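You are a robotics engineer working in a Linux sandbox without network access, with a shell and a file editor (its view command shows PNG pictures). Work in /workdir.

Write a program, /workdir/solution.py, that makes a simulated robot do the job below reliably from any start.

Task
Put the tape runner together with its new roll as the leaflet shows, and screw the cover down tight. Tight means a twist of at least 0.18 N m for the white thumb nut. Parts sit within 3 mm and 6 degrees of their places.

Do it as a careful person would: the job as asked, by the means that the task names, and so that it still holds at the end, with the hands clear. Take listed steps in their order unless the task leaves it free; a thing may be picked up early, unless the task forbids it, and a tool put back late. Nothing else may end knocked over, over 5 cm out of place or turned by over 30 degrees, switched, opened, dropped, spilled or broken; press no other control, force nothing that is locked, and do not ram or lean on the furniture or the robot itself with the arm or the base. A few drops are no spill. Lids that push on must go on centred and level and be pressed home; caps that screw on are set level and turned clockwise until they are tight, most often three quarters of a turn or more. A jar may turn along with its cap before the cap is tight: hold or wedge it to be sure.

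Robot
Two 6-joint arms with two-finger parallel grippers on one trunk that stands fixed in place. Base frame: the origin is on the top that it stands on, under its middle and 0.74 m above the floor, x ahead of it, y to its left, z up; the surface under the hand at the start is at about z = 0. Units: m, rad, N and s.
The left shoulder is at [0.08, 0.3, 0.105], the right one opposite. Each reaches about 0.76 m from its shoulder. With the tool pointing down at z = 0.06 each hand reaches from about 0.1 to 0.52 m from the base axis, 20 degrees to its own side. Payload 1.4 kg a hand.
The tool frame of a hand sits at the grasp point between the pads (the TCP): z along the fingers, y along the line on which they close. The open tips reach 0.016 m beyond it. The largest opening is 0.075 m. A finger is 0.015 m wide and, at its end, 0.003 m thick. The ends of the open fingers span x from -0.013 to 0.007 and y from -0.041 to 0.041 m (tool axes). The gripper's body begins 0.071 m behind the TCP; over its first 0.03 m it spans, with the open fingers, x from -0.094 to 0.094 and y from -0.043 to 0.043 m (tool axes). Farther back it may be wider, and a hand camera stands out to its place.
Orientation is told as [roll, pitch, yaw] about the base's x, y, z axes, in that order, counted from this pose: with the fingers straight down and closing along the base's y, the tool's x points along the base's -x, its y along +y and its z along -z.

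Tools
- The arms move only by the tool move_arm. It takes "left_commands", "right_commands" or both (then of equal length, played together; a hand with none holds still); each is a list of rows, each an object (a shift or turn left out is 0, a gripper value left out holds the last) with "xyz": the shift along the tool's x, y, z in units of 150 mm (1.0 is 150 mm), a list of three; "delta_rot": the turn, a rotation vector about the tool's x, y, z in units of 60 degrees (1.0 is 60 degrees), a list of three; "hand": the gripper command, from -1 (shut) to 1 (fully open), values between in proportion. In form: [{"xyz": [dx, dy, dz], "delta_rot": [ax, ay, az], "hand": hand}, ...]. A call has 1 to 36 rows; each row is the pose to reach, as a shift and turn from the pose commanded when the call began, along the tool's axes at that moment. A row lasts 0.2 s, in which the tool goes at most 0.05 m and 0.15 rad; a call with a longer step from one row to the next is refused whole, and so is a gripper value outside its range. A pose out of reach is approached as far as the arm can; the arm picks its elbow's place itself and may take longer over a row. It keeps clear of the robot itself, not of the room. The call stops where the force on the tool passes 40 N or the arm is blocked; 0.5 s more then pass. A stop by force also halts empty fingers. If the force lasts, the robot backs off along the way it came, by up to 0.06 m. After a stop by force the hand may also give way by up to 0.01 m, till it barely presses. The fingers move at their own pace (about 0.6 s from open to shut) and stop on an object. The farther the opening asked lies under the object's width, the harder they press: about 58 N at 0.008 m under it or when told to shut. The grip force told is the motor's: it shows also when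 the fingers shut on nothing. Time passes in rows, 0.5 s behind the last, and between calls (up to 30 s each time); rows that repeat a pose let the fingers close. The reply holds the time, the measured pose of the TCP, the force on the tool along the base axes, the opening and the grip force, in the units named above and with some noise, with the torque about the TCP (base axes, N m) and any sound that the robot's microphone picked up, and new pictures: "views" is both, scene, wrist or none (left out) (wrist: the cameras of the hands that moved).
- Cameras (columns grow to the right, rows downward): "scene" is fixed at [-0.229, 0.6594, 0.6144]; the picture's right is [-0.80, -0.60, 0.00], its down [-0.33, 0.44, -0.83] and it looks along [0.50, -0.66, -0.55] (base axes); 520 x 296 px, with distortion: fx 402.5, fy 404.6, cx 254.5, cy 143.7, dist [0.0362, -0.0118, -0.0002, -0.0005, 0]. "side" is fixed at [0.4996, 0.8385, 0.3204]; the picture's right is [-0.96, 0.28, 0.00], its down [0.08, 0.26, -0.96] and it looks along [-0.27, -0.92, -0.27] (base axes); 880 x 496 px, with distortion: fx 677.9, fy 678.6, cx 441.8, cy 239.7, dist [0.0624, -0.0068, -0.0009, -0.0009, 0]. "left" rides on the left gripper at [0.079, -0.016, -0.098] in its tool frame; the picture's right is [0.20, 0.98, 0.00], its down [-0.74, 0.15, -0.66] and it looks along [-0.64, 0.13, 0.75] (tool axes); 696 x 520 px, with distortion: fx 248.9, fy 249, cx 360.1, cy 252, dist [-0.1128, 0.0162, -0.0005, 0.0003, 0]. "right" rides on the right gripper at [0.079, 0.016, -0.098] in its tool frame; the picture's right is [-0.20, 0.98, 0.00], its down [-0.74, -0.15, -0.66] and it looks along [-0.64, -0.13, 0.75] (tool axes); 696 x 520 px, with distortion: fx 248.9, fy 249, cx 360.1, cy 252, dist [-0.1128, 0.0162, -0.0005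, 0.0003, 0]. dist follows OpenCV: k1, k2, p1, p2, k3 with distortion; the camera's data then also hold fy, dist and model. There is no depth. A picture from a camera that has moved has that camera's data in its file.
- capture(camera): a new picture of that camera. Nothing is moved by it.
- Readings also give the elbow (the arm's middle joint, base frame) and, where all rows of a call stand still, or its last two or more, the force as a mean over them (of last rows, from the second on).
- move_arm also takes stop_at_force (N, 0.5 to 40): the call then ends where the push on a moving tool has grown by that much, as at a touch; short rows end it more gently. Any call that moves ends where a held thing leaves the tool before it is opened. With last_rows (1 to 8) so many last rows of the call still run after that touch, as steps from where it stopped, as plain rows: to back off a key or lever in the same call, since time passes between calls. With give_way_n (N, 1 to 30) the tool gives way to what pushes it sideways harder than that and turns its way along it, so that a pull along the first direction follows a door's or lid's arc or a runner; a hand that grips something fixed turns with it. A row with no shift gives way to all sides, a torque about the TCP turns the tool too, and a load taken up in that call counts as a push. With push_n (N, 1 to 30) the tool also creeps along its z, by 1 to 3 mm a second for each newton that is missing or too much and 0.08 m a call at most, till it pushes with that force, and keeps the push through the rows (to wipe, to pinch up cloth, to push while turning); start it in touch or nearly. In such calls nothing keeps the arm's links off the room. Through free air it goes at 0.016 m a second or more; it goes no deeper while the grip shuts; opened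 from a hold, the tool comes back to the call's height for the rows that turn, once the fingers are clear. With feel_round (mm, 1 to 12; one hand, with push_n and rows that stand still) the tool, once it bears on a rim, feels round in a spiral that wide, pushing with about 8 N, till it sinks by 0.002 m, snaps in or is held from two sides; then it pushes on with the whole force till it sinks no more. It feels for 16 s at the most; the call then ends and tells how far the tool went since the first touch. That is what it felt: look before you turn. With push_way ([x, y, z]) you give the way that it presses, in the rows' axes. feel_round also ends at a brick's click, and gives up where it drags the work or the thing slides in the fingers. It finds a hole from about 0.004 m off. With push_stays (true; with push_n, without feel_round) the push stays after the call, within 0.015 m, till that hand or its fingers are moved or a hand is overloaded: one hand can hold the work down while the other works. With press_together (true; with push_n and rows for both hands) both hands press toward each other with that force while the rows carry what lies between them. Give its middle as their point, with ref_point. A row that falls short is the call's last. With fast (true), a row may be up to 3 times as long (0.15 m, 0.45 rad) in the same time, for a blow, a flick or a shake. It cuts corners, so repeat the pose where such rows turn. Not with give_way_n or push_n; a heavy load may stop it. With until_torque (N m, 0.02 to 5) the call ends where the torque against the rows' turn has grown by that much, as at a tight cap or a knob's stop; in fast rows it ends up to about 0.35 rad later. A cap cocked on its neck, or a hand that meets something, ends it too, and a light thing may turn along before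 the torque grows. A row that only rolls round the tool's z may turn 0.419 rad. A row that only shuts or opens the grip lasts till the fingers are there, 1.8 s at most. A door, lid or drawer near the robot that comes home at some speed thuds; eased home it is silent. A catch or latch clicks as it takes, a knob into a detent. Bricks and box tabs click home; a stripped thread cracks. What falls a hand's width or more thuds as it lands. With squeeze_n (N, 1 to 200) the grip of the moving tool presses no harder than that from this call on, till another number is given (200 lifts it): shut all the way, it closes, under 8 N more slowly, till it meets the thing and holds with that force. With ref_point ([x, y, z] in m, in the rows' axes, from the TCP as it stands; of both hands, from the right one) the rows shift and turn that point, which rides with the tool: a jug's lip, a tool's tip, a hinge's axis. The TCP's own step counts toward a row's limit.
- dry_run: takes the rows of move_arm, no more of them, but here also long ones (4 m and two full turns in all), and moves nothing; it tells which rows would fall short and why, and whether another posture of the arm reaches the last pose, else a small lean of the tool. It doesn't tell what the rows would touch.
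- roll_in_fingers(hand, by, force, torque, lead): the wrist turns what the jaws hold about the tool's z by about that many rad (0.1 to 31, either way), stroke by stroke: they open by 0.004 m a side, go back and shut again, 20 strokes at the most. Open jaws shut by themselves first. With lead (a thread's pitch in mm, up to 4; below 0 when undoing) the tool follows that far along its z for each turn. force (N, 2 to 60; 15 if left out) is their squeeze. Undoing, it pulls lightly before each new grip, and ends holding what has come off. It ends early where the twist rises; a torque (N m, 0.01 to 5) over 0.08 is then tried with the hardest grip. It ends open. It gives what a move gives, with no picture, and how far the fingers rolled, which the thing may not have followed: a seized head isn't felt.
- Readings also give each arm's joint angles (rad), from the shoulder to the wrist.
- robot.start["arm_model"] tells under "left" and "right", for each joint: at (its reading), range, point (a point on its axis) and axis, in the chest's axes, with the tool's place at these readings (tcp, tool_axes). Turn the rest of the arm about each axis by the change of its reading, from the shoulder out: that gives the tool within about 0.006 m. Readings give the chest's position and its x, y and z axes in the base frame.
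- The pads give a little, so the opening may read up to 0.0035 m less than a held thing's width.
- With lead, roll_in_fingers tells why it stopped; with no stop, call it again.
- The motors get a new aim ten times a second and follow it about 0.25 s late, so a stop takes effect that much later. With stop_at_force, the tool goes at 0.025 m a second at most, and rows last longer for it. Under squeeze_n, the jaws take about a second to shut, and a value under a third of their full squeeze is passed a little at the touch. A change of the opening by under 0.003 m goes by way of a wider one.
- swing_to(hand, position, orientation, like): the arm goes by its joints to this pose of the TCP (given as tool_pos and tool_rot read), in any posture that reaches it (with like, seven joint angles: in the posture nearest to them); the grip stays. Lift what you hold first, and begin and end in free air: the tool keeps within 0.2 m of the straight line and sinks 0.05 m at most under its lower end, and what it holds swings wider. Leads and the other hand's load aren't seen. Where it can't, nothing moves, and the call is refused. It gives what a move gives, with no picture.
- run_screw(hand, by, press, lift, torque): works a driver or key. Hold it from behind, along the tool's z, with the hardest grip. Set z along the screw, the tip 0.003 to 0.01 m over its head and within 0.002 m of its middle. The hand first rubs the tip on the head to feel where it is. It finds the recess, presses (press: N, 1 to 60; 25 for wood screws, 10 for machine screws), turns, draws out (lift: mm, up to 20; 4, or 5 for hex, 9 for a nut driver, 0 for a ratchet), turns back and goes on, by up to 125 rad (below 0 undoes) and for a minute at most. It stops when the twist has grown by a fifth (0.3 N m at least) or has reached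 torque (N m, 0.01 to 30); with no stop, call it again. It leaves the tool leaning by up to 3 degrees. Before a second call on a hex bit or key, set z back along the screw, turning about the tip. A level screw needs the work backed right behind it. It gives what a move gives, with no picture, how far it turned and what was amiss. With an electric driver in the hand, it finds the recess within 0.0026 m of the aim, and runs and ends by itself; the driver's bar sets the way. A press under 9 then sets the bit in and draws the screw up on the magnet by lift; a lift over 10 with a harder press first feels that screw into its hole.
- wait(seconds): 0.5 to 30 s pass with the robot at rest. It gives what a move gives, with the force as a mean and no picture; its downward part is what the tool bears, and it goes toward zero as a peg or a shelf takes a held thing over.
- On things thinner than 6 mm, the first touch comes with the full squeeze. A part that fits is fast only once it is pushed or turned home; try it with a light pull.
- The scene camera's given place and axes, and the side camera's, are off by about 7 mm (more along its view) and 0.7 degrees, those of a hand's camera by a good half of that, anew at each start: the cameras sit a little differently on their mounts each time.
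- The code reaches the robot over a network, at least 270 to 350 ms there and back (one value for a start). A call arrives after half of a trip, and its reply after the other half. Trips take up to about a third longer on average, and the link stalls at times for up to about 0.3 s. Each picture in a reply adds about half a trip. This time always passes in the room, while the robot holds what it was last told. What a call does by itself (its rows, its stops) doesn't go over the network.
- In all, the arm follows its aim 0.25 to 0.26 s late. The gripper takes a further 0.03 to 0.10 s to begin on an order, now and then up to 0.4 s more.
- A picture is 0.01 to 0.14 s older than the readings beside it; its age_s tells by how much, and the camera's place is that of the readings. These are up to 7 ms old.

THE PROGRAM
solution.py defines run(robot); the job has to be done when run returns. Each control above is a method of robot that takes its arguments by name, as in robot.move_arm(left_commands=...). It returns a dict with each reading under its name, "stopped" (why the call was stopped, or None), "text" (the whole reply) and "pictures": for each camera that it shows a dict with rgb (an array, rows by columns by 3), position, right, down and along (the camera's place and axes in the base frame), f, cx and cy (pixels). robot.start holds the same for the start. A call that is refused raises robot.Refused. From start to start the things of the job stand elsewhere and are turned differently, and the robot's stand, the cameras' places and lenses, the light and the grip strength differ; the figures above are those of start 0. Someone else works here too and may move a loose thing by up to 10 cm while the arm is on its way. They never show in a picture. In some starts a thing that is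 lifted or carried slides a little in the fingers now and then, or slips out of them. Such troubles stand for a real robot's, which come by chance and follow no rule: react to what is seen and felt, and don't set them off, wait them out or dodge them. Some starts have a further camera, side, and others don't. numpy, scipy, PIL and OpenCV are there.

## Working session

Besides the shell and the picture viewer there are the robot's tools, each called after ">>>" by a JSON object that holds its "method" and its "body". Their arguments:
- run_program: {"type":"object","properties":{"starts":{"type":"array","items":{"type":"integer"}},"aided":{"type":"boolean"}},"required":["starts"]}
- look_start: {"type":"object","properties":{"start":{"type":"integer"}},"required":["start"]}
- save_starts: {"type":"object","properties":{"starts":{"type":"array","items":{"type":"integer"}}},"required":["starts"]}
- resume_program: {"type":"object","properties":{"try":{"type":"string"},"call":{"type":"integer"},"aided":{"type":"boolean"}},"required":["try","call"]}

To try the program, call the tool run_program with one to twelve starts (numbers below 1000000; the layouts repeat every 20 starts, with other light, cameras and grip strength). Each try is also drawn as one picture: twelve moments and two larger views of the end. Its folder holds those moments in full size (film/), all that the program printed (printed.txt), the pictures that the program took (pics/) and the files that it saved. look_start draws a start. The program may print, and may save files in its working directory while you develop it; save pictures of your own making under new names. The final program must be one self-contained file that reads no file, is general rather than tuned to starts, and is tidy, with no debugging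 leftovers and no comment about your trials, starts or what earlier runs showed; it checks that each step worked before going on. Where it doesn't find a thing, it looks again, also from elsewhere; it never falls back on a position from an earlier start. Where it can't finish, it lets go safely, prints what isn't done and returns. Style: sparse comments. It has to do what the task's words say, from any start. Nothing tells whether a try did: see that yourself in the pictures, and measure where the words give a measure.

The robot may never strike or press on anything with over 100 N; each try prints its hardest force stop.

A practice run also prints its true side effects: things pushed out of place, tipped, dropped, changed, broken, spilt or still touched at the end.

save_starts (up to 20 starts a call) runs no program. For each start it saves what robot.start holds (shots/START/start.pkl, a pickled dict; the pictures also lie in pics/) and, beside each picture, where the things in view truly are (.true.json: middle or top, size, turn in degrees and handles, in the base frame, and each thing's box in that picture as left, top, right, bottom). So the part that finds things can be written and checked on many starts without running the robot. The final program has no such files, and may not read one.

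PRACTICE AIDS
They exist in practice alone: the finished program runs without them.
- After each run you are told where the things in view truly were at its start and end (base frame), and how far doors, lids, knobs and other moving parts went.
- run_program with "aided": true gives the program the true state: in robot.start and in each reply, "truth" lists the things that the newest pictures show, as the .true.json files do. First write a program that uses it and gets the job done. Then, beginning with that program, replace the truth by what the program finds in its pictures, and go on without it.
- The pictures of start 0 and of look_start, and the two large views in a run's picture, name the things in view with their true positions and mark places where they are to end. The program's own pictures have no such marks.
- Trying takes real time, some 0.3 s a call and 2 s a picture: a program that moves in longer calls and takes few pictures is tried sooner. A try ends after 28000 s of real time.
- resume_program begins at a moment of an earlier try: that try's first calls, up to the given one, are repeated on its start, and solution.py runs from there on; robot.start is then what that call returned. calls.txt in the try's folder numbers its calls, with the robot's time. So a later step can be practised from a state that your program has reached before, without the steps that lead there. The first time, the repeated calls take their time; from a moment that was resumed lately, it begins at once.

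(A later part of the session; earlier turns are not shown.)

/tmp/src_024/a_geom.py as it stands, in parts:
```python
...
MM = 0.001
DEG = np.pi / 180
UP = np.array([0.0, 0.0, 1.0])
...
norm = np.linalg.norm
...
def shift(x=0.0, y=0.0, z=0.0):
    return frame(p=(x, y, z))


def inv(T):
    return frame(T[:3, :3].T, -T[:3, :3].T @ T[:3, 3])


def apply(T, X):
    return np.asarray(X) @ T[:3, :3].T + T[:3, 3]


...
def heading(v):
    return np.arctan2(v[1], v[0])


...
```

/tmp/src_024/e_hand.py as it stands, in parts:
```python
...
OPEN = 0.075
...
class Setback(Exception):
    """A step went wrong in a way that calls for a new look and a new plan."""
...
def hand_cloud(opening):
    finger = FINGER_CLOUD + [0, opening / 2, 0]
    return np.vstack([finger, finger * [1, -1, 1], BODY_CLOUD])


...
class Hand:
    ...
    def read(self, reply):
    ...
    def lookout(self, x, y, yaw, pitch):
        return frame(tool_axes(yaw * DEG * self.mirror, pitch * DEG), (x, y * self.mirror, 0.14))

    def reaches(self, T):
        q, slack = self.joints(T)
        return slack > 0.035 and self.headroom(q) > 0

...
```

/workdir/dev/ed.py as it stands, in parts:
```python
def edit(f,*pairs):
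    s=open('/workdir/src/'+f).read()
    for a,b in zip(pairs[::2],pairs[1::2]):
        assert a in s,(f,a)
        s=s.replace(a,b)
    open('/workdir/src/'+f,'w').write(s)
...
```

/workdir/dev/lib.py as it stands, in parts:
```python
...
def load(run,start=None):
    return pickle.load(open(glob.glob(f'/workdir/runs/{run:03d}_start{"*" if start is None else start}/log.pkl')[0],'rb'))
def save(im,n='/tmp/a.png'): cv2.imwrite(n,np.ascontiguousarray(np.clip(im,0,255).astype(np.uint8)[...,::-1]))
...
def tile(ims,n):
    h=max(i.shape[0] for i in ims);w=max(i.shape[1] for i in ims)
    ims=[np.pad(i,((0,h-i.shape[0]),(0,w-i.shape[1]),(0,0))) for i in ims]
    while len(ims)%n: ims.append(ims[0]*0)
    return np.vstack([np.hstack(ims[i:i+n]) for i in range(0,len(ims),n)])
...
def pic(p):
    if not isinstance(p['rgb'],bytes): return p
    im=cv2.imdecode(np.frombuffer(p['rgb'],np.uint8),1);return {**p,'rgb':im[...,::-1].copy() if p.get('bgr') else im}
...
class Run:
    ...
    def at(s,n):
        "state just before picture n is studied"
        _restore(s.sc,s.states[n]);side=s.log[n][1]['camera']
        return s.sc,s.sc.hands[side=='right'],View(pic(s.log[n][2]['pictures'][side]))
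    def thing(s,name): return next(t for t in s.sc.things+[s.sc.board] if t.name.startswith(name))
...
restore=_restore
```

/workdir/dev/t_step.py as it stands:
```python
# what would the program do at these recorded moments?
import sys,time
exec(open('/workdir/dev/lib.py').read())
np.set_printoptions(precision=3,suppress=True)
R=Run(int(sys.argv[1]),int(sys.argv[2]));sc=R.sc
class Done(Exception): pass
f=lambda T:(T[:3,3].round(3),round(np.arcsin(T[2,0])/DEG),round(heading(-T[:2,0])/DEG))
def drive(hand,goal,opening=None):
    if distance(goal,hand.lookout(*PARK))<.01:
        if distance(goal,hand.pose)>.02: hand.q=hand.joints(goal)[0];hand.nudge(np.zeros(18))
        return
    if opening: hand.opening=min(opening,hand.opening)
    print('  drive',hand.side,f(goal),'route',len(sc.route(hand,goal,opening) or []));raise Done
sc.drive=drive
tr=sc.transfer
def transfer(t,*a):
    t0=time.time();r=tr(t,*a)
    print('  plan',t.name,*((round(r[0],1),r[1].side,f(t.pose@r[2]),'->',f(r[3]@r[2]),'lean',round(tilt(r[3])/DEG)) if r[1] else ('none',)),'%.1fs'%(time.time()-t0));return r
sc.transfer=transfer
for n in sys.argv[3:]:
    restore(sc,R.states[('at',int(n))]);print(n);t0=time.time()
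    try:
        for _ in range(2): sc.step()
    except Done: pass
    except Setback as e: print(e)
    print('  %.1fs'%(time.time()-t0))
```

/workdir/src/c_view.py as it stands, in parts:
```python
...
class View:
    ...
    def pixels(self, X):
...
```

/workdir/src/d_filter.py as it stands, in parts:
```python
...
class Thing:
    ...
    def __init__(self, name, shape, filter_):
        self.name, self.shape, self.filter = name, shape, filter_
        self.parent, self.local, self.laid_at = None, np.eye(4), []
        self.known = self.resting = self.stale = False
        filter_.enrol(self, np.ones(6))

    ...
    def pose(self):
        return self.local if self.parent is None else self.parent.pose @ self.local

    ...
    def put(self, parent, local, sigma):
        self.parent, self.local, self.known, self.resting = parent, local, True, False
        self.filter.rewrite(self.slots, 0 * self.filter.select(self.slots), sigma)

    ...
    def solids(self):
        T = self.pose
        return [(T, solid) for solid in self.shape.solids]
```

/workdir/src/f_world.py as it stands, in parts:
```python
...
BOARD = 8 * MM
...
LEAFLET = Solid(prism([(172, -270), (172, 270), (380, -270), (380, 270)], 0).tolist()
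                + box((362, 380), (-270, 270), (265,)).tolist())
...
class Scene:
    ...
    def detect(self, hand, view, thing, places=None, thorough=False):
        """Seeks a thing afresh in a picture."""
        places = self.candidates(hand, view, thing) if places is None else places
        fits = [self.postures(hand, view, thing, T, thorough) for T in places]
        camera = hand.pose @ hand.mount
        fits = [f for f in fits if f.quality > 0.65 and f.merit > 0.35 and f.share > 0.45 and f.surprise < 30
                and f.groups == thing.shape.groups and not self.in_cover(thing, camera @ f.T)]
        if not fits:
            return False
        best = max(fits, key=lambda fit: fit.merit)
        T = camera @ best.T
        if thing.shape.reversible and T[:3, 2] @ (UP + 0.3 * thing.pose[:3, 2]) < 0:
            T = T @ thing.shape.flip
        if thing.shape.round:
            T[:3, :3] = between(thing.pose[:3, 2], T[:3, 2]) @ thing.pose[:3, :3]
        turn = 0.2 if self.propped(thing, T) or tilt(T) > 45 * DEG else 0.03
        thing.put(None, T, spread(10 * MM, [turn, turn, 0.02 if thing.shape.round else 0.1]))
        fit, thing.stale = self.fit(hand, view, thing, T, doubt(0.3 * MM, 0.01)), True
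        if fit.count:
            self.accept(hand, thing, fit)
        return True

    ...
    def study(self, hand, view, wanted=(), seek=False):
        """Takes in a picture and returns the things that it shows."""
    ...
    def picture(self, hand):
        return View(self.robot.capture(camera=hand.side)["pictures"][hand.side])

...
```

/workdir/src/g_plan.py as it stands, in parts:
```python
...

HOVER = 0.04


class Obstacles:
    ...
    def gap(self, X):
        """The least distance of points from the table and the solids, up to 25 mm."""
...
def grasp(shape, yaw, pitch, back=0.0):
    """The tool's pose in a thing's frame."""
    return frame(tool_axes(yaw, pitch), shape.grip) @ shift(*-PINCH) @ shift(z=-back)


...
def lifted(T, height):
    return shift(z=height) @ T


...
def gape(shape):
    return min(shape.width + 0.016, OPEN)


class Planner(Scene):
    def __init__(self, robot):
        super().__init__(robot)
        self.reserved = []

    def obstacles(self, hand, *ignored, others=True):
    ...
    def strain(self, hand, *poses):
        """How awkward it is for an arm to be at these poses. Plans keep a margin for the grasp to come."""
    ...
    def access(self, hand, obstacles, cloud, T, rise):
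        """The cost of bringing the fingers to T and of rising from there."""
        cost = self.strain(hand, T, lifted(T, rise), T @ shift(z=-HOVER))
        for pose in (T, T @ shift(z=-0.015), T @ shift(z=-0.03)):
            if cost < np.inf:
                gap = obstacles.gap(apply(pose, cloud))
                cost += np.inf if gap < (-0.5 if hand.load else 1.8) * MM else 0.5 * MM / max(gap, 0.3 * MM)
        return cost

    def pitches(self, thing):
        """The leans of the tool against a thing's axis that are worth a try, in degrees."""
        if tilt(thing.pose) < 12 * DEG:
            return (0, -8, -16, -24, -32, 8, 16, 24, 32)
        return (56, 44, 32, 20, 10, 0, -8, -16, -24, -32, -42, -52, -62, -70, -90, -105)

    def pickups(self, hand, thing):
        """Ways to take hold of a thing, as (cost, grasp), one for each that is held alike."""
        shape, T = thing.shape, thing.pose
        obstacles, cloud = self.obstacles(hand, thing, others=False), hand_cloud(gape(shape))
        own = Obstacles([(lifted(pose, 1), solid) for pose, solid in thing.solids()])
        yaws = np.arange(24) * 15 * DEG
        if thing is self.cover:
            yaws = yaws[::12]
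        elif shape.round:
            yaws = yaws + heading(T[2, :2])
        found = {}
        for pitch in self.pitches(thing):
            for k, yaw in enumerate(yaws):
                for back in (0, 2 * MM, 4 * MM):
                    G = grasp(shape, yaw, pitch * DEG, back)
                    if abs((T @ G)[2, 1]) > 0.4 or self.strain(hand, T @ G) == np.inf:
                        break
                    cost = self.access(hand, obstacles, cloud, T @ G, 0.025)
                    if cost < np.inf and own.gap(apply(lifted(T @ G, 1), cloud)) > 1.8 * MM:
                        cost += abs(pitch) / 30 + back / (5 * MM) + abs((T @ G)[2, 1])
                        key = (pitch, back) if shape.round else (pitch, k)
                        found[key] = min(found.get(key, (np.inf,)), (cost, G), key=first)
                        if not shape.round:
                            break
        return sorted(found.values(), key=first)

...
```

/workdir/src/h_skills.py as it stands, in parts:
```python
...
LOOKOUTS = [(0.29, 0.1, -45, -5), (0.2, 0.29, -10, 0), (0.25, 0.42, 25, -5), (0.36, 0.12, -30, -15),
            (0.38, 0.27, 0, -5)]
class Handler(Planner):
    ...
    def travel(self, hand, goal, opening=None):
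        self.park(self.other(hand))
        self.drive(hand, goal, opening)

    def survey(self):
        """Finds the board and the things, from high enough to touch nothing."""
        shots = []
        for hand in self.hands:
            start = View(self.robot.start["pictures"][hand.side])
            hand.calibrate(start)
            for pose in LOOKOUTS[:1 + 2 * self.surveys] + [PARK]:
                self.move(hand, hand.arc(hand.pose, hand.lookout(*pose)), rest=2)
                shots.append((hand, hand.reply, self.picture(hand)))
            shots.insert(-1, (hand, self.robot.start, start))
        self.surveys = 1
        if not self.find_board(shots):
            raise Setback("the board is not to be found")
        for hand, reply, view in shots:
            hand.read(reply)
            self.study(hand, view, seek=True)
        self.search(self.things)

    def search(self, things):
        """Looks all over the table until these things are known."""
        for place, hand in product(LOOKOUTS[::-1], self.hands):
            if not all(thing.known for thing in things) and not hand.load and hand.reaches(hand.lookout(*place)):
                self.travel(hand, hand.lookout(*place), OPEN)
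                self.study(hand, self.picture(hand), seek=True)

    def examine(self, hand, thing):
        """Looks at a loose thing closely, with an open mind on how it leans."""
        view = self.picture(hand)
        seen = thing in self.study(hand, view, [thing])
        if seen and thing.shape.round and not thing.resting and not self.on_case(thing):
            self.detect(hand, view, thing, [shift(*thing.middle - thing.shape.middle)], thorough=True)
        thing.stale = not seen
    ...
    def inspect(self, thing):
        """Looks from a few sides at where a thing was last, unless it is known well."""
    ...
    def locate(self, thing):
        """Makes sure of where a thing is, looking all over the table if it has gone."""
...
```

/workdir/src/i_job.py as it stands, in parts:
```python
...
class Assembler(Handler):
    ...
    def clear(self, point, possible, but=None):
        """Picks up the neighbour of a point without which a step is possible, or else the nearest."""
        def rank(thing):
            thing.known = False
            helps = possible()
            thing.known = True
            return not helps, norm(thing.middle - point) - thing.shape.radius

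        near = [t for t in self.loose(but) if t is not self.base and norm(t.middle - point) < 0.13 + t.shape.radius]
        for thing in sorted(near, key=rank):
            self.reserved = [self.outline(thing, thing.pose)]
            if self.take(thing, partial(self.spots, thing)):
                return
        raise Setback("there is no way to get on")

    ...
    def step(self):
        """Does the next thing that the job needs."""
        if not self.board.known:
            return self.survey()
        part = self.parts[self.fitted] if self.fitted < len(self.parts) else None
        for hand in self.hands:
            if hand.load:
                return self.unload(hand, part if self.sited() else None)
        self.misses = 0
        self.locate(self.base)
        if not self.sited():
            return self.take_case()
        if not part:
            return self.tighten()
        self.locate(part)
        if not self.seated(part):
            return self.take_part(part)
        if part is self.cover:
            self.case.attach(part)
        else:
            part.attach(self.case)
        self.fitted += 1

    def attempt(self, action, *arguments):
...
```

View /tmp/a.png

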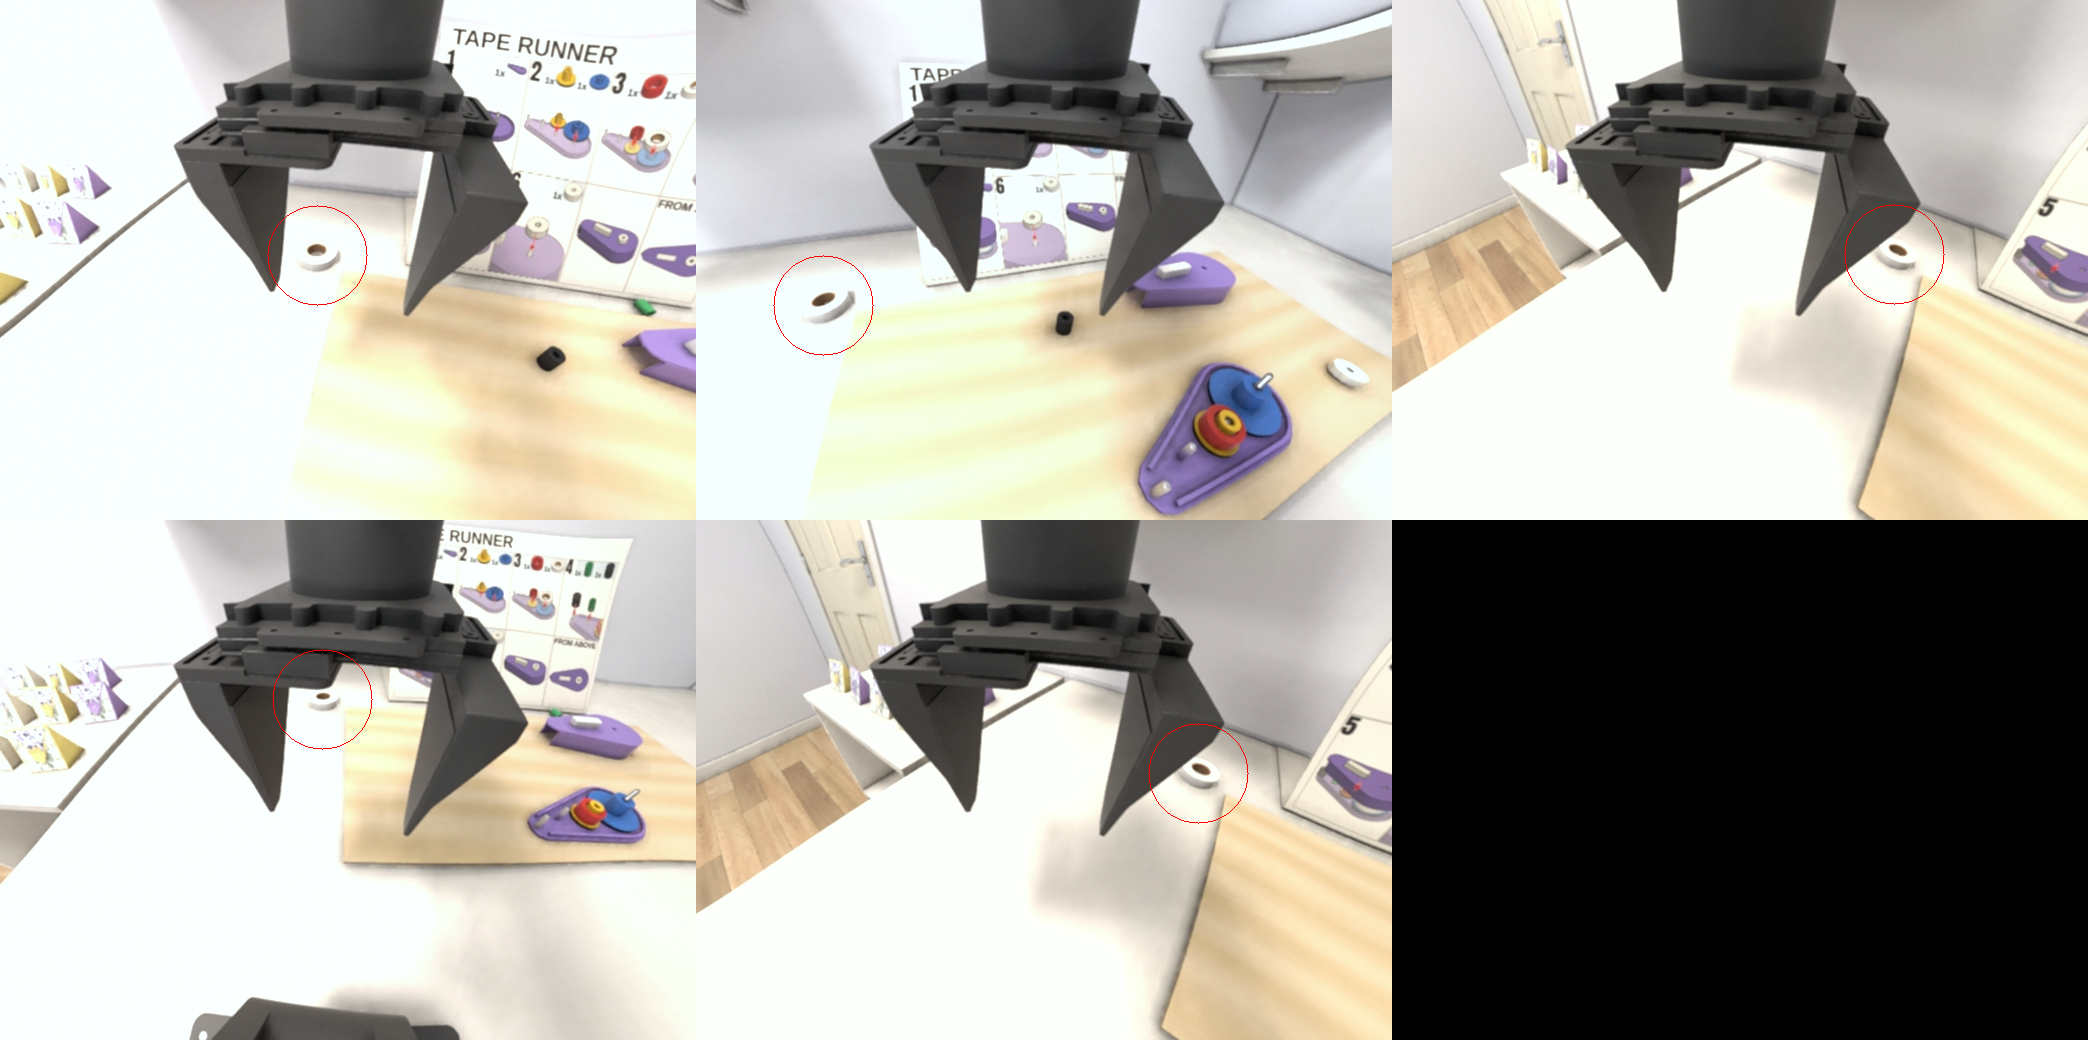

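```bash
cd /workdir && export OMP_NUM_THREADS=1; cat > /tmp/t2.py <<'E'
exec(open('/workdir/dev/lib.py').read())
np.set_printoptions(precision=1,suppress=True)
R=Run(27,94);sc=R.sc;restore(sc,R.states[('at',213)])
t=R.thing('guide');hand=sc.hands[1];shape=t.shape
obs={'board':Obstacles([(lifted(T,1),s) for T,s in sc.board.solids()]),'leaf':Obstacles([(lifted(sc.board.pose,1),LEAFLET)])}
cloud=hand_cloud(gape(shape))
for flip in (0,1):
    T=t.pose;yaws=np.arange(24)*15*DEG+heading(T[2,:2])
    print('flip',flip,apply(inv(sc.board.pose),apply(T,[[0,0,0],[0,0,.02]]))*1000)
    for pitch in range(-124,125,4):
        for k in (0,12):
            for back in (2,3,4):
                P=T@grasp(shape,yaws[k],pitch*DEG,back*MM)
                if P[2,2]>-.8 or sc.strain(hand,P)==np.inf: continue
                X=apply(P,cloud)
                print(pitch,k,back,'tool %.0f'%(np.arcsin(P[2,0])/DEG),'table %.1f'%(X[:,2].min()/MM),*['%s %.1f'%(n,o.gap(X+UP)/MM) for n,o in obs.items()],'strain %.1f %.1f %.1f'%tuple(sc.strain(hand,Q) for Q in (P,lifted(P,.025),P@shift(z=-HOVER))))
    t.flip()
E
python /tmp/t2.py
```

```text
flip 0 [[ 151.3 -115.9    7.1]
 [ 171.1 -113.1    7.1]]
-124 12 2 tool -34 table -0.8 board 5.5 leaf 2.8 strain 0.1 0.1 0.1
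-124 12 3 tool -34 table -0.0 board 5.7 leaf 3.7 strain 0.1 0.1 0.1
-124 12 4 tool -34 table 0.8 board 5.6 leaf 4.7 strain 0.1 0.1 0.1
-120 12 2 tool -30 table -0.6 board 6.1 leaf 2.5 strain 0.1 0.1 0.1
-120 12 3 tool -30 table 0.3 board 6.5 leaf 3.4 strain 0.1 0.1 0.1
-120 12 4 tool -30 table 1.2 board 6.0 leaf 4.4 strain 0.1 0.1 0.1
-116 12 2 tool -26 table -0.2 board 6.7 leaf 2.3 strain 0.1 0.2 0.1
-116 12 3 tool -26 table 0.7 board 6.9 leaf 3.2 strain 0.1 0.2 0.1
-116 12 4 tool -26 table 1.6 board 6.5 leaf 4.1 strain 0.1 0.2 0.1
-112 12 2 tool -22 table 0.1 board 7.6 leaf 2.1 strain 0.2 0.2 0.2
-112 12 3 tool -22 table 1.0 board 7.4 leaf 2.9 strain 0.2 0.2 0.2
-112 12 4 tool -22 table 2.0 board 7.0 leaf 3.8 strain 0.2 0.2 0.2
-108 12 2 tool -18 table 0.5 board 8.2 leaf 1.9 strain 0.3 0.4 0.3
-108 12 3 tool -18 table 1.4 board 7.9 leaf 2.7 strain 0.3 0.4 0.3
-108 12 4 tool -18 table 2.4 board 7.6 leaf 3.5 strain 0.3 0.4 0.3
-104 12 2 tool -14 table 0.9 board 8.6 leaf -2.1 strain 0.6 inf inf
-104 12 3 tool -14 table 1.9 board 8.4 leaf -1.4 strain 0.6 inf inf
-104 12 4 tool -14 table 2.8 board 8.4 leaf -0.6 strain 0.6 inf inf
flip 1 [[ 171.1 -113.1    7.1]
 [ 151.3 -115.9    7.1]]
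56 0 2 tool -34 table -0.8 board -0.2 leaf 10.8 strain 0.1 0.1 0.1
56 0 3 tool -34 table -0.0 board -0.6 leaf 11.8 strain 0.1 0.1 0.1
56 0 4 tool -34 table 0.8 board -0.3 leaf 12.7 strain 0.1 0.1 0.1
60 0 2 tool -30 table -0.6 board -0.1 leaf 10.6 strain 0.1 0.1 0.1
60 0 3 tool -30 table 0.3 board -0.2 leaf 11.5 strain 0.1 0.1 0.1
60 0 4 tool -30 table 1.2 board 0.4 leaf 12.4 strain 0.1 0.1 0.1
64 0 2 tool -26 table -0.2 board -0.1 leaf 10.4 strain 0.1 0.1 0.1
64 0 3 tool -26 table 0.6 board 0.3 leaf 11.2 strain 0.1 0.1 0.1
64 0 4 tool -26 table 1.5 board 0.7 leaf 12.1 strain 0.1 0.1 0.1
68 0 2 tool -22 table 0.1 board 0.2 leaf 10.1 strain 0.2 0.2 0.2
68 0 3 tool -22 table 1.0 board 0.8 leaf 11.0 strain 0.2 0.2 0.2
68 0 4 tool -22 table 2.0 board 0.7 leaf 11.8 strain 0.2 0.2 0.2
72 0 2 tool -18 table 0.5 board 0.8 leaf 9.9 strain 0.2 0.3 0.2
72 0 3 tool -18 table 1.4 board 1.0 leaf 10.7 strain 0.2 0.3 0.2
72 0 4 tool -18 table 2.4 board 0.7 leaf 11.6 strain 0.2 0.3 0.2
76 0 2 tool -14 table 0.9 board 1.0 leaf 5.9 strain 0.4 0.6 0.5
76 0 3 tool -14 table 1.9 board 1.0 leaf 6.7 strain 0.4 0.6 0.5
76 0 4 tool -14 table 2.8 board 0.7 leaf 7.4 strain 0.4 0.6 0.5
```

```bash
cd /workdir && export OMP_NUM_THREADS=1; cp -r src /tmp/src_027; cat dev/ed.py; cat dev/t_redetect.py; ls dev; cat > /tmp/t3.py <<'E'
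exec(open('/workdir/dev/lib.py').read())
R=Run(27,94)
ims=[]
for n in (113,119,125,131,157,159):
    sc,h,v=R.at(n)
    X=apply(inv(h.pose@h.mount),[.537,.328,.008]);u,w=v.pixels(X).astype(int)
    raw=pic(R.log[n][2]['pictures'][h.side])['rgb']
    r=45 if n!=159 else 90
    c=raw[w-r:w+r,u-r:u+r][::-1,::-1];ims.append(cv2.resize(np.clip((c.astype(float)-180)*3.4,0,255),(400,400),interpolation=0))
    print(n,raw[w-22:w+1:2,u].min(1),raw[w:w+24:2,u].min(1))
save(tile(ims,3))
E
python /tmp/t3.py
```

```text
def edit(f,*pairs):
    s=open('/workdir/src/'+f).read()
    for a,b in zip(pairs[::2],pairs[1::2]):
        assert a in s,(f,a)
        s=s.replace(a,b)
    open('/workdir/src/'+f,'w').write(s)
def between(f,a,b,new):
    s=open('/workdir/src/'+f).read();i=s.index(a);j=s.index(b,i) if b else len(s)
    open('/workdir/src/'+f,'w').write(s[:i]+new+s[j:])
# re-detect the runner (open or closed) from scratch in recorded pictures
from lib import *
import sys,time
np.set_printoptions(precision=1,suppress=True,linewidth=200)
run=int(sys.argv[1])
for s in sys.argv[2:]:
    R=Run(run,int(s));ns=[n for n in R.states if isinstance(n,int) and n>10]
    for n in ns[::max(1,len(ns)//14)]+ns[-3:]:
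        sc,h,v=R.at(n)
        t=sc.base
        if not sc.fitted or not t.known: continue
        sc.study(h,v,[t]);f=sc.measure(h,v,t);T0=t.pose.copy();d=norm(f.T[:3,3])
        t.local=shift(.06,.05)@t.local;t.known=False
        ok=sc.detect(h,v,t);e=untwist(inv(T0)@t.pose)
        print(s,n,t.name,sc.fitted,'load',h.load and h.load.name,f'q{f.quality:.2f} sh{f.share:.2f} g{f.groups} d{d:.2f}',ok,*( (e[:3]*1000,e[3:]/DEG,t.resting,t.stale) if ok else ()))
arms.py
base.py
build.sh
cam.py
case.pkl
case2.pkl
clk.py
ed.py
fing.pkl
fitarm.py
fitcase.py
fitcase2.py
fitfing.py
fitparts.py
fitself.py
fitself2.py
jumps.py
kin.py
lib.py
nut.py
ov.sh
rec.py
shelf.py
shelf2.py
t_det.py
t_pick.py
t_plan.py
t_redetect.py
t_route.py
t_step.py
t_survey.py
tr.sh
vis.py
x1.py
x2.py
x3.py
x4.py
x5.py
x6.py
x7.py
x8.py
113 [255 252 247 192 175 189 195 253 254 254 249 162] [162 138  95  64  65  76 223 253 254 255 254 255]
119 [250 245 211 177 182 199 203 242 253 255 253 178] [178  47  46  49  52  58 172 250 252 254 255 255]
125 [244 237 227 219 161 152 168 180 217 255 253 245] [245 109  49  49  51 160 249 253 248 233 197  91]
131 [254 255 255 254 249 222 182 191 207 253 252 169] [169  54  57 117 253 203  61  61  61  59  56  66]
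157 [230 220 210 199 138 147 166 174 222 254 252 194] [194  71  50  48  49 162 251 253 223 210 138  62]
159 [254 253 252 181 109 129 128 130 132 133 134 134] [134 132 131 129 128 128 107  49  45  43  53 101]
```

View /tmp/a.png

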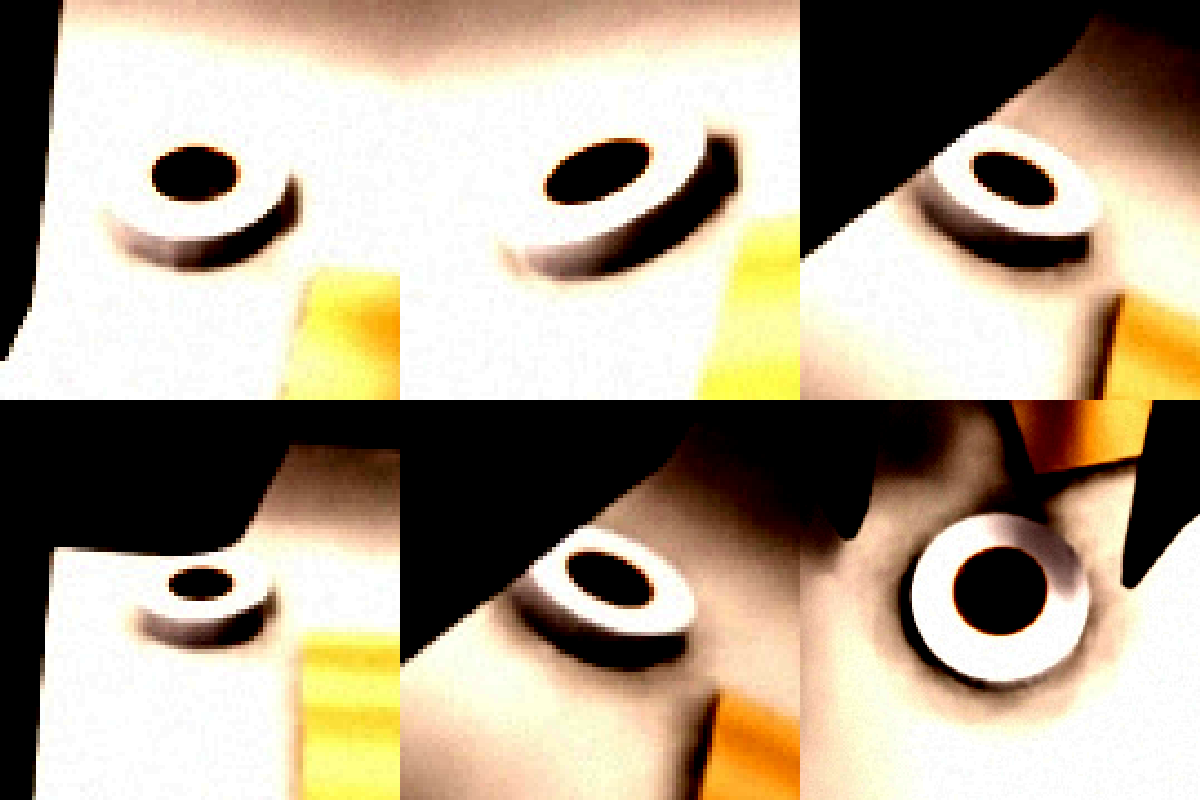

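```bash
cd /workdir && export OMP_NUM_THREADS=1; cat > /tmp/e1.py <<'E'
exec(open('/workdir/dev/ed.py').read())
edit('d_filter.py',
"self.parent, self.local, self.laid_at = None, np.eye(4), []\n        self.known = self.resting = self.stale = False",
"self.parent, self.local, self.laid_at, self.glimpses = None, np.eye(4), [], []\n        self.known = self.resting = self.stale = self.missed = False",
"self.parent, self.local, self.known, self.resting = parent, local, True, False",
"self.parent, self.local, self.known, self.resting, self.missed = parent, local, True, False, False")
edit('f_world.py',
"""        camera = hand.pose @ hand.mount
        fits = [f for f in fits if f.quality""",
"""        camera = hand.pose @ hand.mount
        thing.glimpses += [(f.merit, camera @ f.T) for f in fits if f.quality > 0.3]
        fits = [f for f in fits if f.quality""")
edit('h_skills.py',
"""            self.study(hand, view, seek=True)
        self.search(self.things)

    def search(self, things):
        \"\"\"Looks all over the table until these things are known.\"\"\"
        for place, hand in product(LOOKOUTS[::-1], self.hands):
            if not all(thing.known for thing in things) and not hand.load and hand.reaches(hand.lookout(*place)):
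                self.travel(hand, hand.lookout(*place), OPEN)
                self.study(hand, self.picture(hand), seek=True)
""",
"""            self.study(hand, view, seek=True)

    def search(self, thing):
        \"\"\"Looks all over the table, and then closely at what was most like the thing.\"\"\"
        thing.known, thing.glimpses = False, []
        for place, hand in product(LOOKOUTS[::-1], self.hands):
            if not thing.known and not hand.load and hand.reaches(hand.lookout(*place)):
                self.travel(hand, hand.lookout(*place), OPEN)
                self.study(hand, self.picture(hand), seek=True)
        visited = []
        for _, T in sorted(thing.glimpses, key=first, reverse=True):
            if not thing.known and len(visited) < 3 and all(norm(T[:3, 3] - old) > 0.05 for old in visited):
                visited.append(T[:3, 3])
                thing.local = shift(*T[:2, 3], BOARD / 2)
                self.inspect(thing)
""",
"""            thing.known = False
            self.search([thing])
""","""            self.search(thing)
""")
edit('g_plan.py',
"        self.reserved = []\n","        self.reserved, self.margin = [], MARGIN\n",
"HOVER = 0.04\n","HOVER, MARGIN = 0.04, 1.8 * MM\n",
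"gap < (-0.5 if hand.load else 1.8) * MM else","gap < (-0.5 * MM if hand.load else self.margin) else",
"own.gap(apply(lifted(T @ G, 1), cloud)) > 1.8 * MM","own.gap(apply(lifted(T @ G, 1), cloud)) > self.margin",
"-70, -90, -105)","-70, -90, -103, -109, -116)")
edit('i_job.py',
"""        raise Setback("there is no way to get on")""",
"""        self.margin = MARGIN / 4
        raise Setback("there is too little room")""",
"""        self.misses = 0
        self.locate(self.base)
""","""        self.misses = 0
        for thing in self.things:
            if not thing.known and not thing.missed:
                thing.missed = True
                self.locate(thing)
        self.locate(self.base)
""",
"        self.fitted += 1\n","        self.fitted, self.margin = self.fitted + 1, MARGIN\n")
E
python /tmp/e1.py; python dev/t_step.py 27 94 186 213; grep -n "known = False\|known = " src/*.py
```

```text
186
  plan guide roller none 0.1s
  plan guide roller none 0.3s
  plan guide roller 12.7 right (array([ 0.529, -0.133,  0.019]), -19, 8) -> (array([0.334, 0.123, 0.027]), -19, 58) lean 90 0.1s
  plan guide roller none 0.3s
  drive right (array([ 0.516, -0.135,  0.057]), -19, 8) route 16
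  1.6s
213
  drive right (array([ 0.445, -0.124,  0.142]), -15, 27) route 9
  0.1s
src/d_filter.py:50:        self.known = self.resting = self.stale = self.missed = False
src/f_world.py:272:                thing.known = good or fit.quality > 0.25
src/h_skills.py:206:            thing.known = False
src/i_job.py:122:            thing.known = False
src/i_job.py:124:            thing.known = True
```

```bash
cd /workdir && grep -h "has slipped" runs/0*/trace.txt | sort | uniq -c; grep -c "has slipped" runs/0*/trace.txt | grep -v ':0'; grep -h "^Setback" runs/02[4-7]*/trace.txt | cut -c1-90 | sort | uniq -c | sort -rn; for s in 80 81 82 83 84 85 86 87 88 91 96; do echo $s $(grep -c ' take_part' runs/027_start$s/trace.txt) $(grep -E '^#[0-9]+ (take_part|take_case|clear|put_down)' runs/027_start$s/trace.txt | awk '{printf "%s:%s ", substr($2,1,6), $3}'); done
```

```text
      2 The case has slipped out.
      4 The cover has slipped out.
      2 The nose roller has slipped out.
runs/020_start54/trace.txt:1
runs/024_start65/trace.txt:1
runs/024_start67/trace.txt:1
runs/025_start66/trace.txt:2
runs/025_start69/trace.txt:1
runs/027_start80/trace.txt:1
runs/027_start94/trace.txt:1
     31 Setback: there is no way to get on.
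     12 Setback: no clear way for the left hand.
      6 Setback: the thumb nut is out of reach.
      2 Setback: the thumb nut is not seen to be down and tight.
      2 Setback: the right hand was stopped: stopped in row 8 (right hand): the held thing left th
      2 Setback: the right hand was stopped: stopped in row 12 (right hand): the held thing left t
      2 Setback: the cover does not go on.
      2 Setback: row 1 steps farther than a row can; nothing moved.
      1 Setback: the thumb nut is not between the fingers.
      1 Setback: the tape roll is not to be found.
      1 Setback: the right hand was stopped: stopped in row 16 (right hand): the held thing left t
      1 Setback: the right hand was stopped: stopped in row 11 (right hand): the held thing left t
      1 Setback: the left hand was stopped: stopped in row 13 (left hand): the held thing left the
      1 Setback: the left hand was stopped: out of reach.
      1 Setback: no clear way for the right hand.
80 9 take_p:small take_p:large take_p:spool take_p:tape take_p:guide take_p:nose take_p:cover take_p:cover take_p:thumb
81 8 take_c: put_do:right take_p:small take_p:large take_p:spool take_p:tape take_p:guide take_p:nose take_p:cover take_p:thumb
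82 8 take_c: put_do:left take_p:small take_p:large take_p:spool take_p:tape take_p:guide take_p:nose take_p:cover take_p:thumb
83 8 take_c: put_do:left take_c: put_do:left take_p:small take_p:large take_p:spool take_p:tape take_p:guide take_p:nose take_p:cover take_p:thumb
84 11 take_p:small take_p:large take_p:spool take_p:tape take_p:guide take_p:nose put_do:right take_p:nose put_do:right take_p:nose take_p:cover take_p:thumb put_do:right take_p:thumb
85 8 take_c: put_do:left take_p:small take_p:large take_p:spool take_p:tape take_p:guide take_p:nose take_p:cover take_p:thumb
86 8 take_c: put_do:left take_p:small take_p:large take_p:spool take_p:tape take_p:guide take_p:nose take_p:cover take_p:thumb
87 8 take_c: put_do:left take_p:small take_p:large take_p:spool take_p:tape take_p:guide take_p:nose take_p:cover take_p:thumb
88 8 take_c: put_do:left take_p:small take_p:large take_p:spool take_p:tape take_p:guide take_p:nose take_p:cover take_p:thumb
91 10 take_c: put_do:left take_p:small take_p:large take_p:spool take_p:tape take_p:guide take_p:nose put_do:left take_p:nose put_do:left take_p:nose take_p:cover take_p:thumb
96 8 take_c: put_do:right take_p:small take_p:large take_p:spool take_p:tape take_p:guide take_p:nose take_p:cover take_p:thumb
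```

```bash
cd /workdir && grep -l "row 1 steps" runs/0*/trace.txt; grep -B6 -A3 "row 1 steps" runs/02[4-7]*/trace.txt | cut -c1-220 | sed 's/runs.//; s/.trace.txt//' | head -40; grep -B8 -A10 "out of reach\.$" runs/026_start70/trace.txt | cut -c1-200;  grep -B10 -A10 "not between" runs/026_start70/trace.txt | cut -c1-200
```

```text
runs/024_start66/trace.txt
024_start66-   312 mv l n1 at [304.  42.  64.] short [ 9.3  3.5 -7.5] [ 1.2 -1.9 -2.6] F[-1.7 -1.  13.3] T0.16 w26.6   
024_start66-   313 mv l n1 at [301.  43.  64.] short [12.5  3.  -7.9] [ 0.8 -2.9 -2.9] F[-1.  -2.3 12.8] T0.26 w26.6   
024_start66-   314 mv l n1 at [299.  44.  64.] short [14.1  2.1 -8.3] [ 0.7 -3.3 -3.4] F[-4.  -1.8 13.4] T0.22 w26.3   
024_start66-   315 mv l n1 at [297.  46.  64.] short [17.   0.1 -8.7] [ 0.2 -3.9 -3.2] F[-3.9 -3.3 14.8] T0.24 w26.3   
024_start66-   316 mv l n1 at [295.  46.  65.] short [ 1.2  0.5 -1.5] [ 0.1 -0.2 -0.2] F[-2.4  1.4  1.3] T0.01 w26.3   
024_start66-   317 grip (0.0436,) -> 43.3 F[-1.   1.1 -0.3] 
024_start66:Setback: row 1 steps farther than a row can; nothing moved.
024_start66-#317 recover left
024_start66-   318 mv l n5 at [296.  45.  97.] short [-0.3  0.5  2.8] [0.1 0.2 0. ] F[ 0.1  0.  -0.8] T-0.02 w43.3   
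024_start66-#318 recover right
--
024_start66-   364 mv l n1 at [283.  44.  62.] short [10.2  0.6 -7.6] [ 0.  -2.4 -3.3] F[-2.3  0.1 10.2] T0.31 w26.2   
024_start66-   365 mv l n1 at [280.  47.  63.] short [12.7 -1.2 -8.1] [-0.3 -3.  -3.7] F[-1.5 -0.6 11.2] T0.35 w26.2   
024_start66-   366 mv l n1 at [279.  50.  63.] short [14.3 -4.2 -8.7] [-0.8 -3.3 -3.3] F[-1.7 -1.5 11.3] T0.21 w26.2   
024_start66-   367 mv l n1 at [276.  52.  62.] short [17.1 -6.1 -8.8] [-1.6 -3.7 -3.7] F[-4.9  2.5 12.5] T0.36 w26.3   
024_start66-   368 mv l n1 at [275.  53.  63.] short [ 1.4 -0.8 -1.3] [ 0.1 -0.3 -0. ] F[-2.5  1.3  0.6] T-0.02 w26.3   
024_start66-   369 grip (0.0436,) -> 43.3 F[0.  1.  0.6] 
024_start66:Setback: row 1 steps farther than a row can; nothing moved.
024_start66-#369 recover left
024_start66-   370 mv l n5 at [275.  51.  98.] short [0.3 1.  1.5] [ 0.1  0.1 -0.2] F[ 0.3  0.3 -0.2] T0.00 w43.3   
024_start66-#370 recover right
#179 hold left cover
#179 step
#179 fit_part left
#179 present left [293.  89.  14.]
   180 mv l n8 at [342. 122. 113.] short [-1.6  1.6  1.2] [0.1 0.1 0. ] F[ 2.3 -0.9  0.9] T0.02 w13.4   
   181 see cover True q0.98 sc0.69 sh0.65 su14 d[-14.3   1.6  23.8] [ -1.1 -16.2   0.5] tilt16.4 
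   181 see case True q0.78 sc0.67 sh0.58 su0 d[-0. -0.  0.] [ 0. -0.  0.] tilt0.1r 
   182 mv l n16 at [344.  48. 155.] short [  0.   -1.6 -51.6] [13.8 15.6  0.1] F[-3.1  2.1 -2.4] T-0.06 w13.4 out of reach  
Setback: the left hand was stopped: out of reach.
#182 recover left
   183 mv l n4 at [343.  47. 174.] short [ 0.6 -0.5  1.4] [-0.5 -0.5  0. ] F[ 1.8 -2.1  0.6] T0.01 w13.4   
   184 grip (0,) -> 13.4 F[ 2.1 -2.2  0.8] 
   185 mv l n1 at [343.  47. 175.] short [-0.1 -0.1 -0.3] [0.1 0.1 0. ] F[ 1.5 -0.7  0.6] T0.03 w13.4   
#185 recover right
   186 mv r n1 at [ 220. -337.  138.] short [-0.2 -0.8  0.5] [-0.  -0.1 -0.2] F[-0.5 -0.5  0.2] T0.00 w27.6   
#186 step
#186 fit_part left
#186 put_down left .
   187 mv l n11 at [341. 251.  76.] short [1.6 2.  1.4] [ 0.3 -0.3 -0.3] F[1.  0.6 0.4] T0.05 w13.4   
   215 detect thumb nut [271. -68.  15.] tilt0.0r
#215 take_part thumb nut
#215 take thumb nut . 0.0151
   plan thumb nut cost1.0 left pitch -8->-8 yaw -52->-47 to [293.  89.  50.] 2.2s
   216 mv l n9 at [263. -61.  65.] short [2.  0.4 2.2] [-0.4 -0.3 -0.6] F[ 1.6 -2.6  0.8] T0.01 w43.1   
   217 see thumb nut True q0.97 sc0.73 sh1.00 su3 d[-0.2 -1.2  0.4] [-0.  -0.1  0.1] tilt0.0r 
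#217 pick left thumb nut [-2.  3. 20.]
   218 mv l n2 at [267. -64.  47.] short [-0.3  0.8 -1.6] [ 0.1 -0.1 -0.3] F[0.7 1.3 0.7] T0.02 w43.1   
   219 detect thumb nut [ 297. -115.   15.] tilt0.0r
   219 see thumb nut True q0.97 sc0.61 sh0.98 su0 d[-52.6  -7.9   7.3] [ 0. -0. -0.] tilt0.0r 
Setback: the thumb nut is not between the fingers.
#219 recover left
   220 mv l n7 at [266. -65.  98.] short [0.2 0.6 1.6] [0.2 0.1 0.1] F[-1.3  1.8 -1.1] T0.03 w43.1   
#220 recover right
   221 mv r n1 at [ 220. -337.  137.] short [ 0.1 -0.3  0.4] [-0.  -0.1 -0. ] F[ 0.4 -0.4  0.5] T0.00 w27.6   
#221 step
#221 take_part thumb nut
#221 take thumb nut . 0.0151
   plan thumb nut cost1.4 left pitch -16->-16 yaw -59->-39 to [293.  89.  50.] 1.7s
   222 mv l n2 at [290. -99.  68.] short [-0.9 -2.  -2.3] [-0.4  0.  -0.6] F[-2.   2.1 -0.3] T0.01 w43.1   
   223 see thumb nut True q0.91 sc0.67 sh1.00 su1 d[-1.1 -0.1  0.3] [-0.  -0.1 -0. ] tilt0.0r 
```

```bash
cd /workdir && export OMP_NUM_THREADS=1; cat > /tmp/t4.py <<'E'
import pickle,glob
for s in (84,91,80):
    log=pickle.load(open(f'/workdir/runs/027_start{s}/log.pkl','rb'))
    last={}
    for l in log:
        for t in (l[2].get('truth') or []): last[t['name']]=t
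    print(s)
    for k,t in last.items():
        if 'board' not in k and 'leaf' not in k: print('  ',{a:b for a,b in t.items() if a not in('size','handles','box')})
E
python /tmp/t4.py
```

```text
84
   {'name': 'tape runner case', 'centre': [0.258, 0.132, 0.033], 'yaw': -81.0, 'tilt': 0, 'foot_top_z': [0.008, 0.057]}
   {'name': 'large drive wheel', 'centre': [0.265, 0.089, 0.026], 'yaw': -139.0, 'tilt': 0, 'foot_top_z': [0.013, 0.038]}
   {'name': 'small drive wheel', 'centre': [0.257, 0.139, 0.026], 'yaw': 38.0, 'tilt': 0, 'foot_top_z': [0.013, 0.038]}
   {'name': 'new tape roll', 'centre': [0.264, 0.088, 0.026], 'yaw': 143.0, 'tilt': 0, 'foot_top_z': [0.018, 0.033]}
   {'name': 'red winding spool', 'centre': [0.257, 0.139, 0.026], 'yaw': -77.0, 'tilt': 0, 'foot_top_z': [0.018, 0.033]}
   {'name': 'black nose roller', 'centre': [0.246, 0.212, 0.023], 'yaw': -85.0, 'tilt': 180, 'foot_top_z': [0.013, 0.033]}
   {'name': 'green guide roller', 'centre': [0.257, 0.178, 0.023], 'yaw': -23.0, 'tilt': 0, 'foot_top_z': [0.013, 0.033]}
   {'name': 'tape runner cover', 'centre': [0.258, 0.131, 0.035], 'yaw': -81.0, 'tilt': 0, 'foot_top_z': [0.013, 0.058]}
   {'name': 'white thumb nut', 'centre': [0.265, 0.089, 0.051], 'yaw': -24.0, 'tilt': 0, 'foot_top_z': [0.044, 0.058]}
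   {'name': 'yellow gift box', 'centre': [0.37, 0.918, 0.035], 'yaw': -81.0, 'tilt': 0, 'foot_top_z': [0.0, 0.069]}
91
   {'name': 'tape runner case', 'centre': [0.287, 0.001, 0.033], 'yaw': -63.0, 'tilt': 0, 'foot_top_z': [0.008, 0.057]}
   {'name': 'large drive wheel', 'centre': [0.306, -0.038, 0.026], 'yaw': -145.0, 'tilt': 0, 'foot_top_z': [0.013, 0.038]}
   {'name': 'small drive wheel', 'centre': [0.283, 0.007, 0.026], 'yaw': 117.0, 'tilt': 0, 'foot_top_z': [0.013, 0.038]}
   {'name': 'new tape roll', 'centre': [0.306, -0.038, 0.026], 'yaw': 70.0, 'tilt': 0, 'foot_top_z': [0.018, 0.033]}
   {'name': 'red winding spool', 'centre': [0.283, 0.007, 0.026], 'yaw': -153.0, 'tilt': 0, 'foot_top_z': [0.018, 0.033]}
   {'name': 'black nose roller', 'centre': [0.25, 0.074, 0.023], 'yaw': 122.0, 'tilt': 0, 'foot_top_z': [0.013, 0.033]}
   {'name': 'green guide roller', 'centre': [0.271, 0.045, 0.023], 'yaw': 37.0, 'tilt': 0, 'foot_top_z': [0.013, 0.033]}
   {'name': 'tape runner cover', 'centre': [0.287, 0.0, 0.035], 'yaw': -63.0, 'tilt': 0, 'foot_top_z': [0.013, 0.058]}
   {'name': 'white thumb nut', 'centre': [0.307, -0.038, 0.051], 'yaw': 168.0, 'tilt': 0, 'foot_top_z': [0.044, 0.058]}
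   {'name': 'yellow gift box', 'centre': [0.37, 0.918, 0.035], 'yaw': -81.0, 'tilt': 0, 'foot_top_z': [0.0, 0.069]}
80
   {'name': 'tape runner case', 'centre': [0.28, 0.051, 0.033], 'yaw': -92.0, 'tilt': 0, 'foot_top_z': [0.008, 0.057]}
   {'name': 'large drive wheel', 'centre': [0.278, 0.008, 0.026], 'yaw': -150.0, 'tilt': 0, 'foot_top_z': [0.013, 0.038]}
   {'name': 'small drive wheel', 'centre': [0.28, 0.058, 0.026], 'yaw': -67.0, 'tilt': 0, 'foot_top_z': [0.013, 0.038]}
   {'name': 'new tape roll', 'centre': [0.278, 0.008, 0.026], 'yaw': 39.0, 'tilt': 0, 'foot_top_z': [0.018, 0.033]}
   {'name': 'red winding spool', 'centre': [0.28, 0.057, 0.026], 'yaw': -107.0, 'tilt': 0, 'foot_top_z': [0.018, 0.033]}
   {'name': 'black nose roller', 'centre': [0.283, 0.132, 0.023], 'yaw': 89.0, 'tilt': 0, 'foot_top_z': [0.013, 0.033]}
   {'name': 'green guide roller', 'centre': [0.286, 0.097, 0.023], 'yaw': -37.0, 'tilt': 0, 'foot_top_z': [0.013, 0.033]}
   {'name': 'tape runner cover', 'centre': [0.28, 0.051, 0.035], 'yaw': -92.0, 'tilt': 0, 'foot_top_z': [0.013, 0.058]}
   {'name': 'white thumb nut', 'centre': [0.278, 0.007, 0.051], 'yaw': 119.0, 'tilt': 0, 'foot_top_z': [0.044, 0.058]}
```

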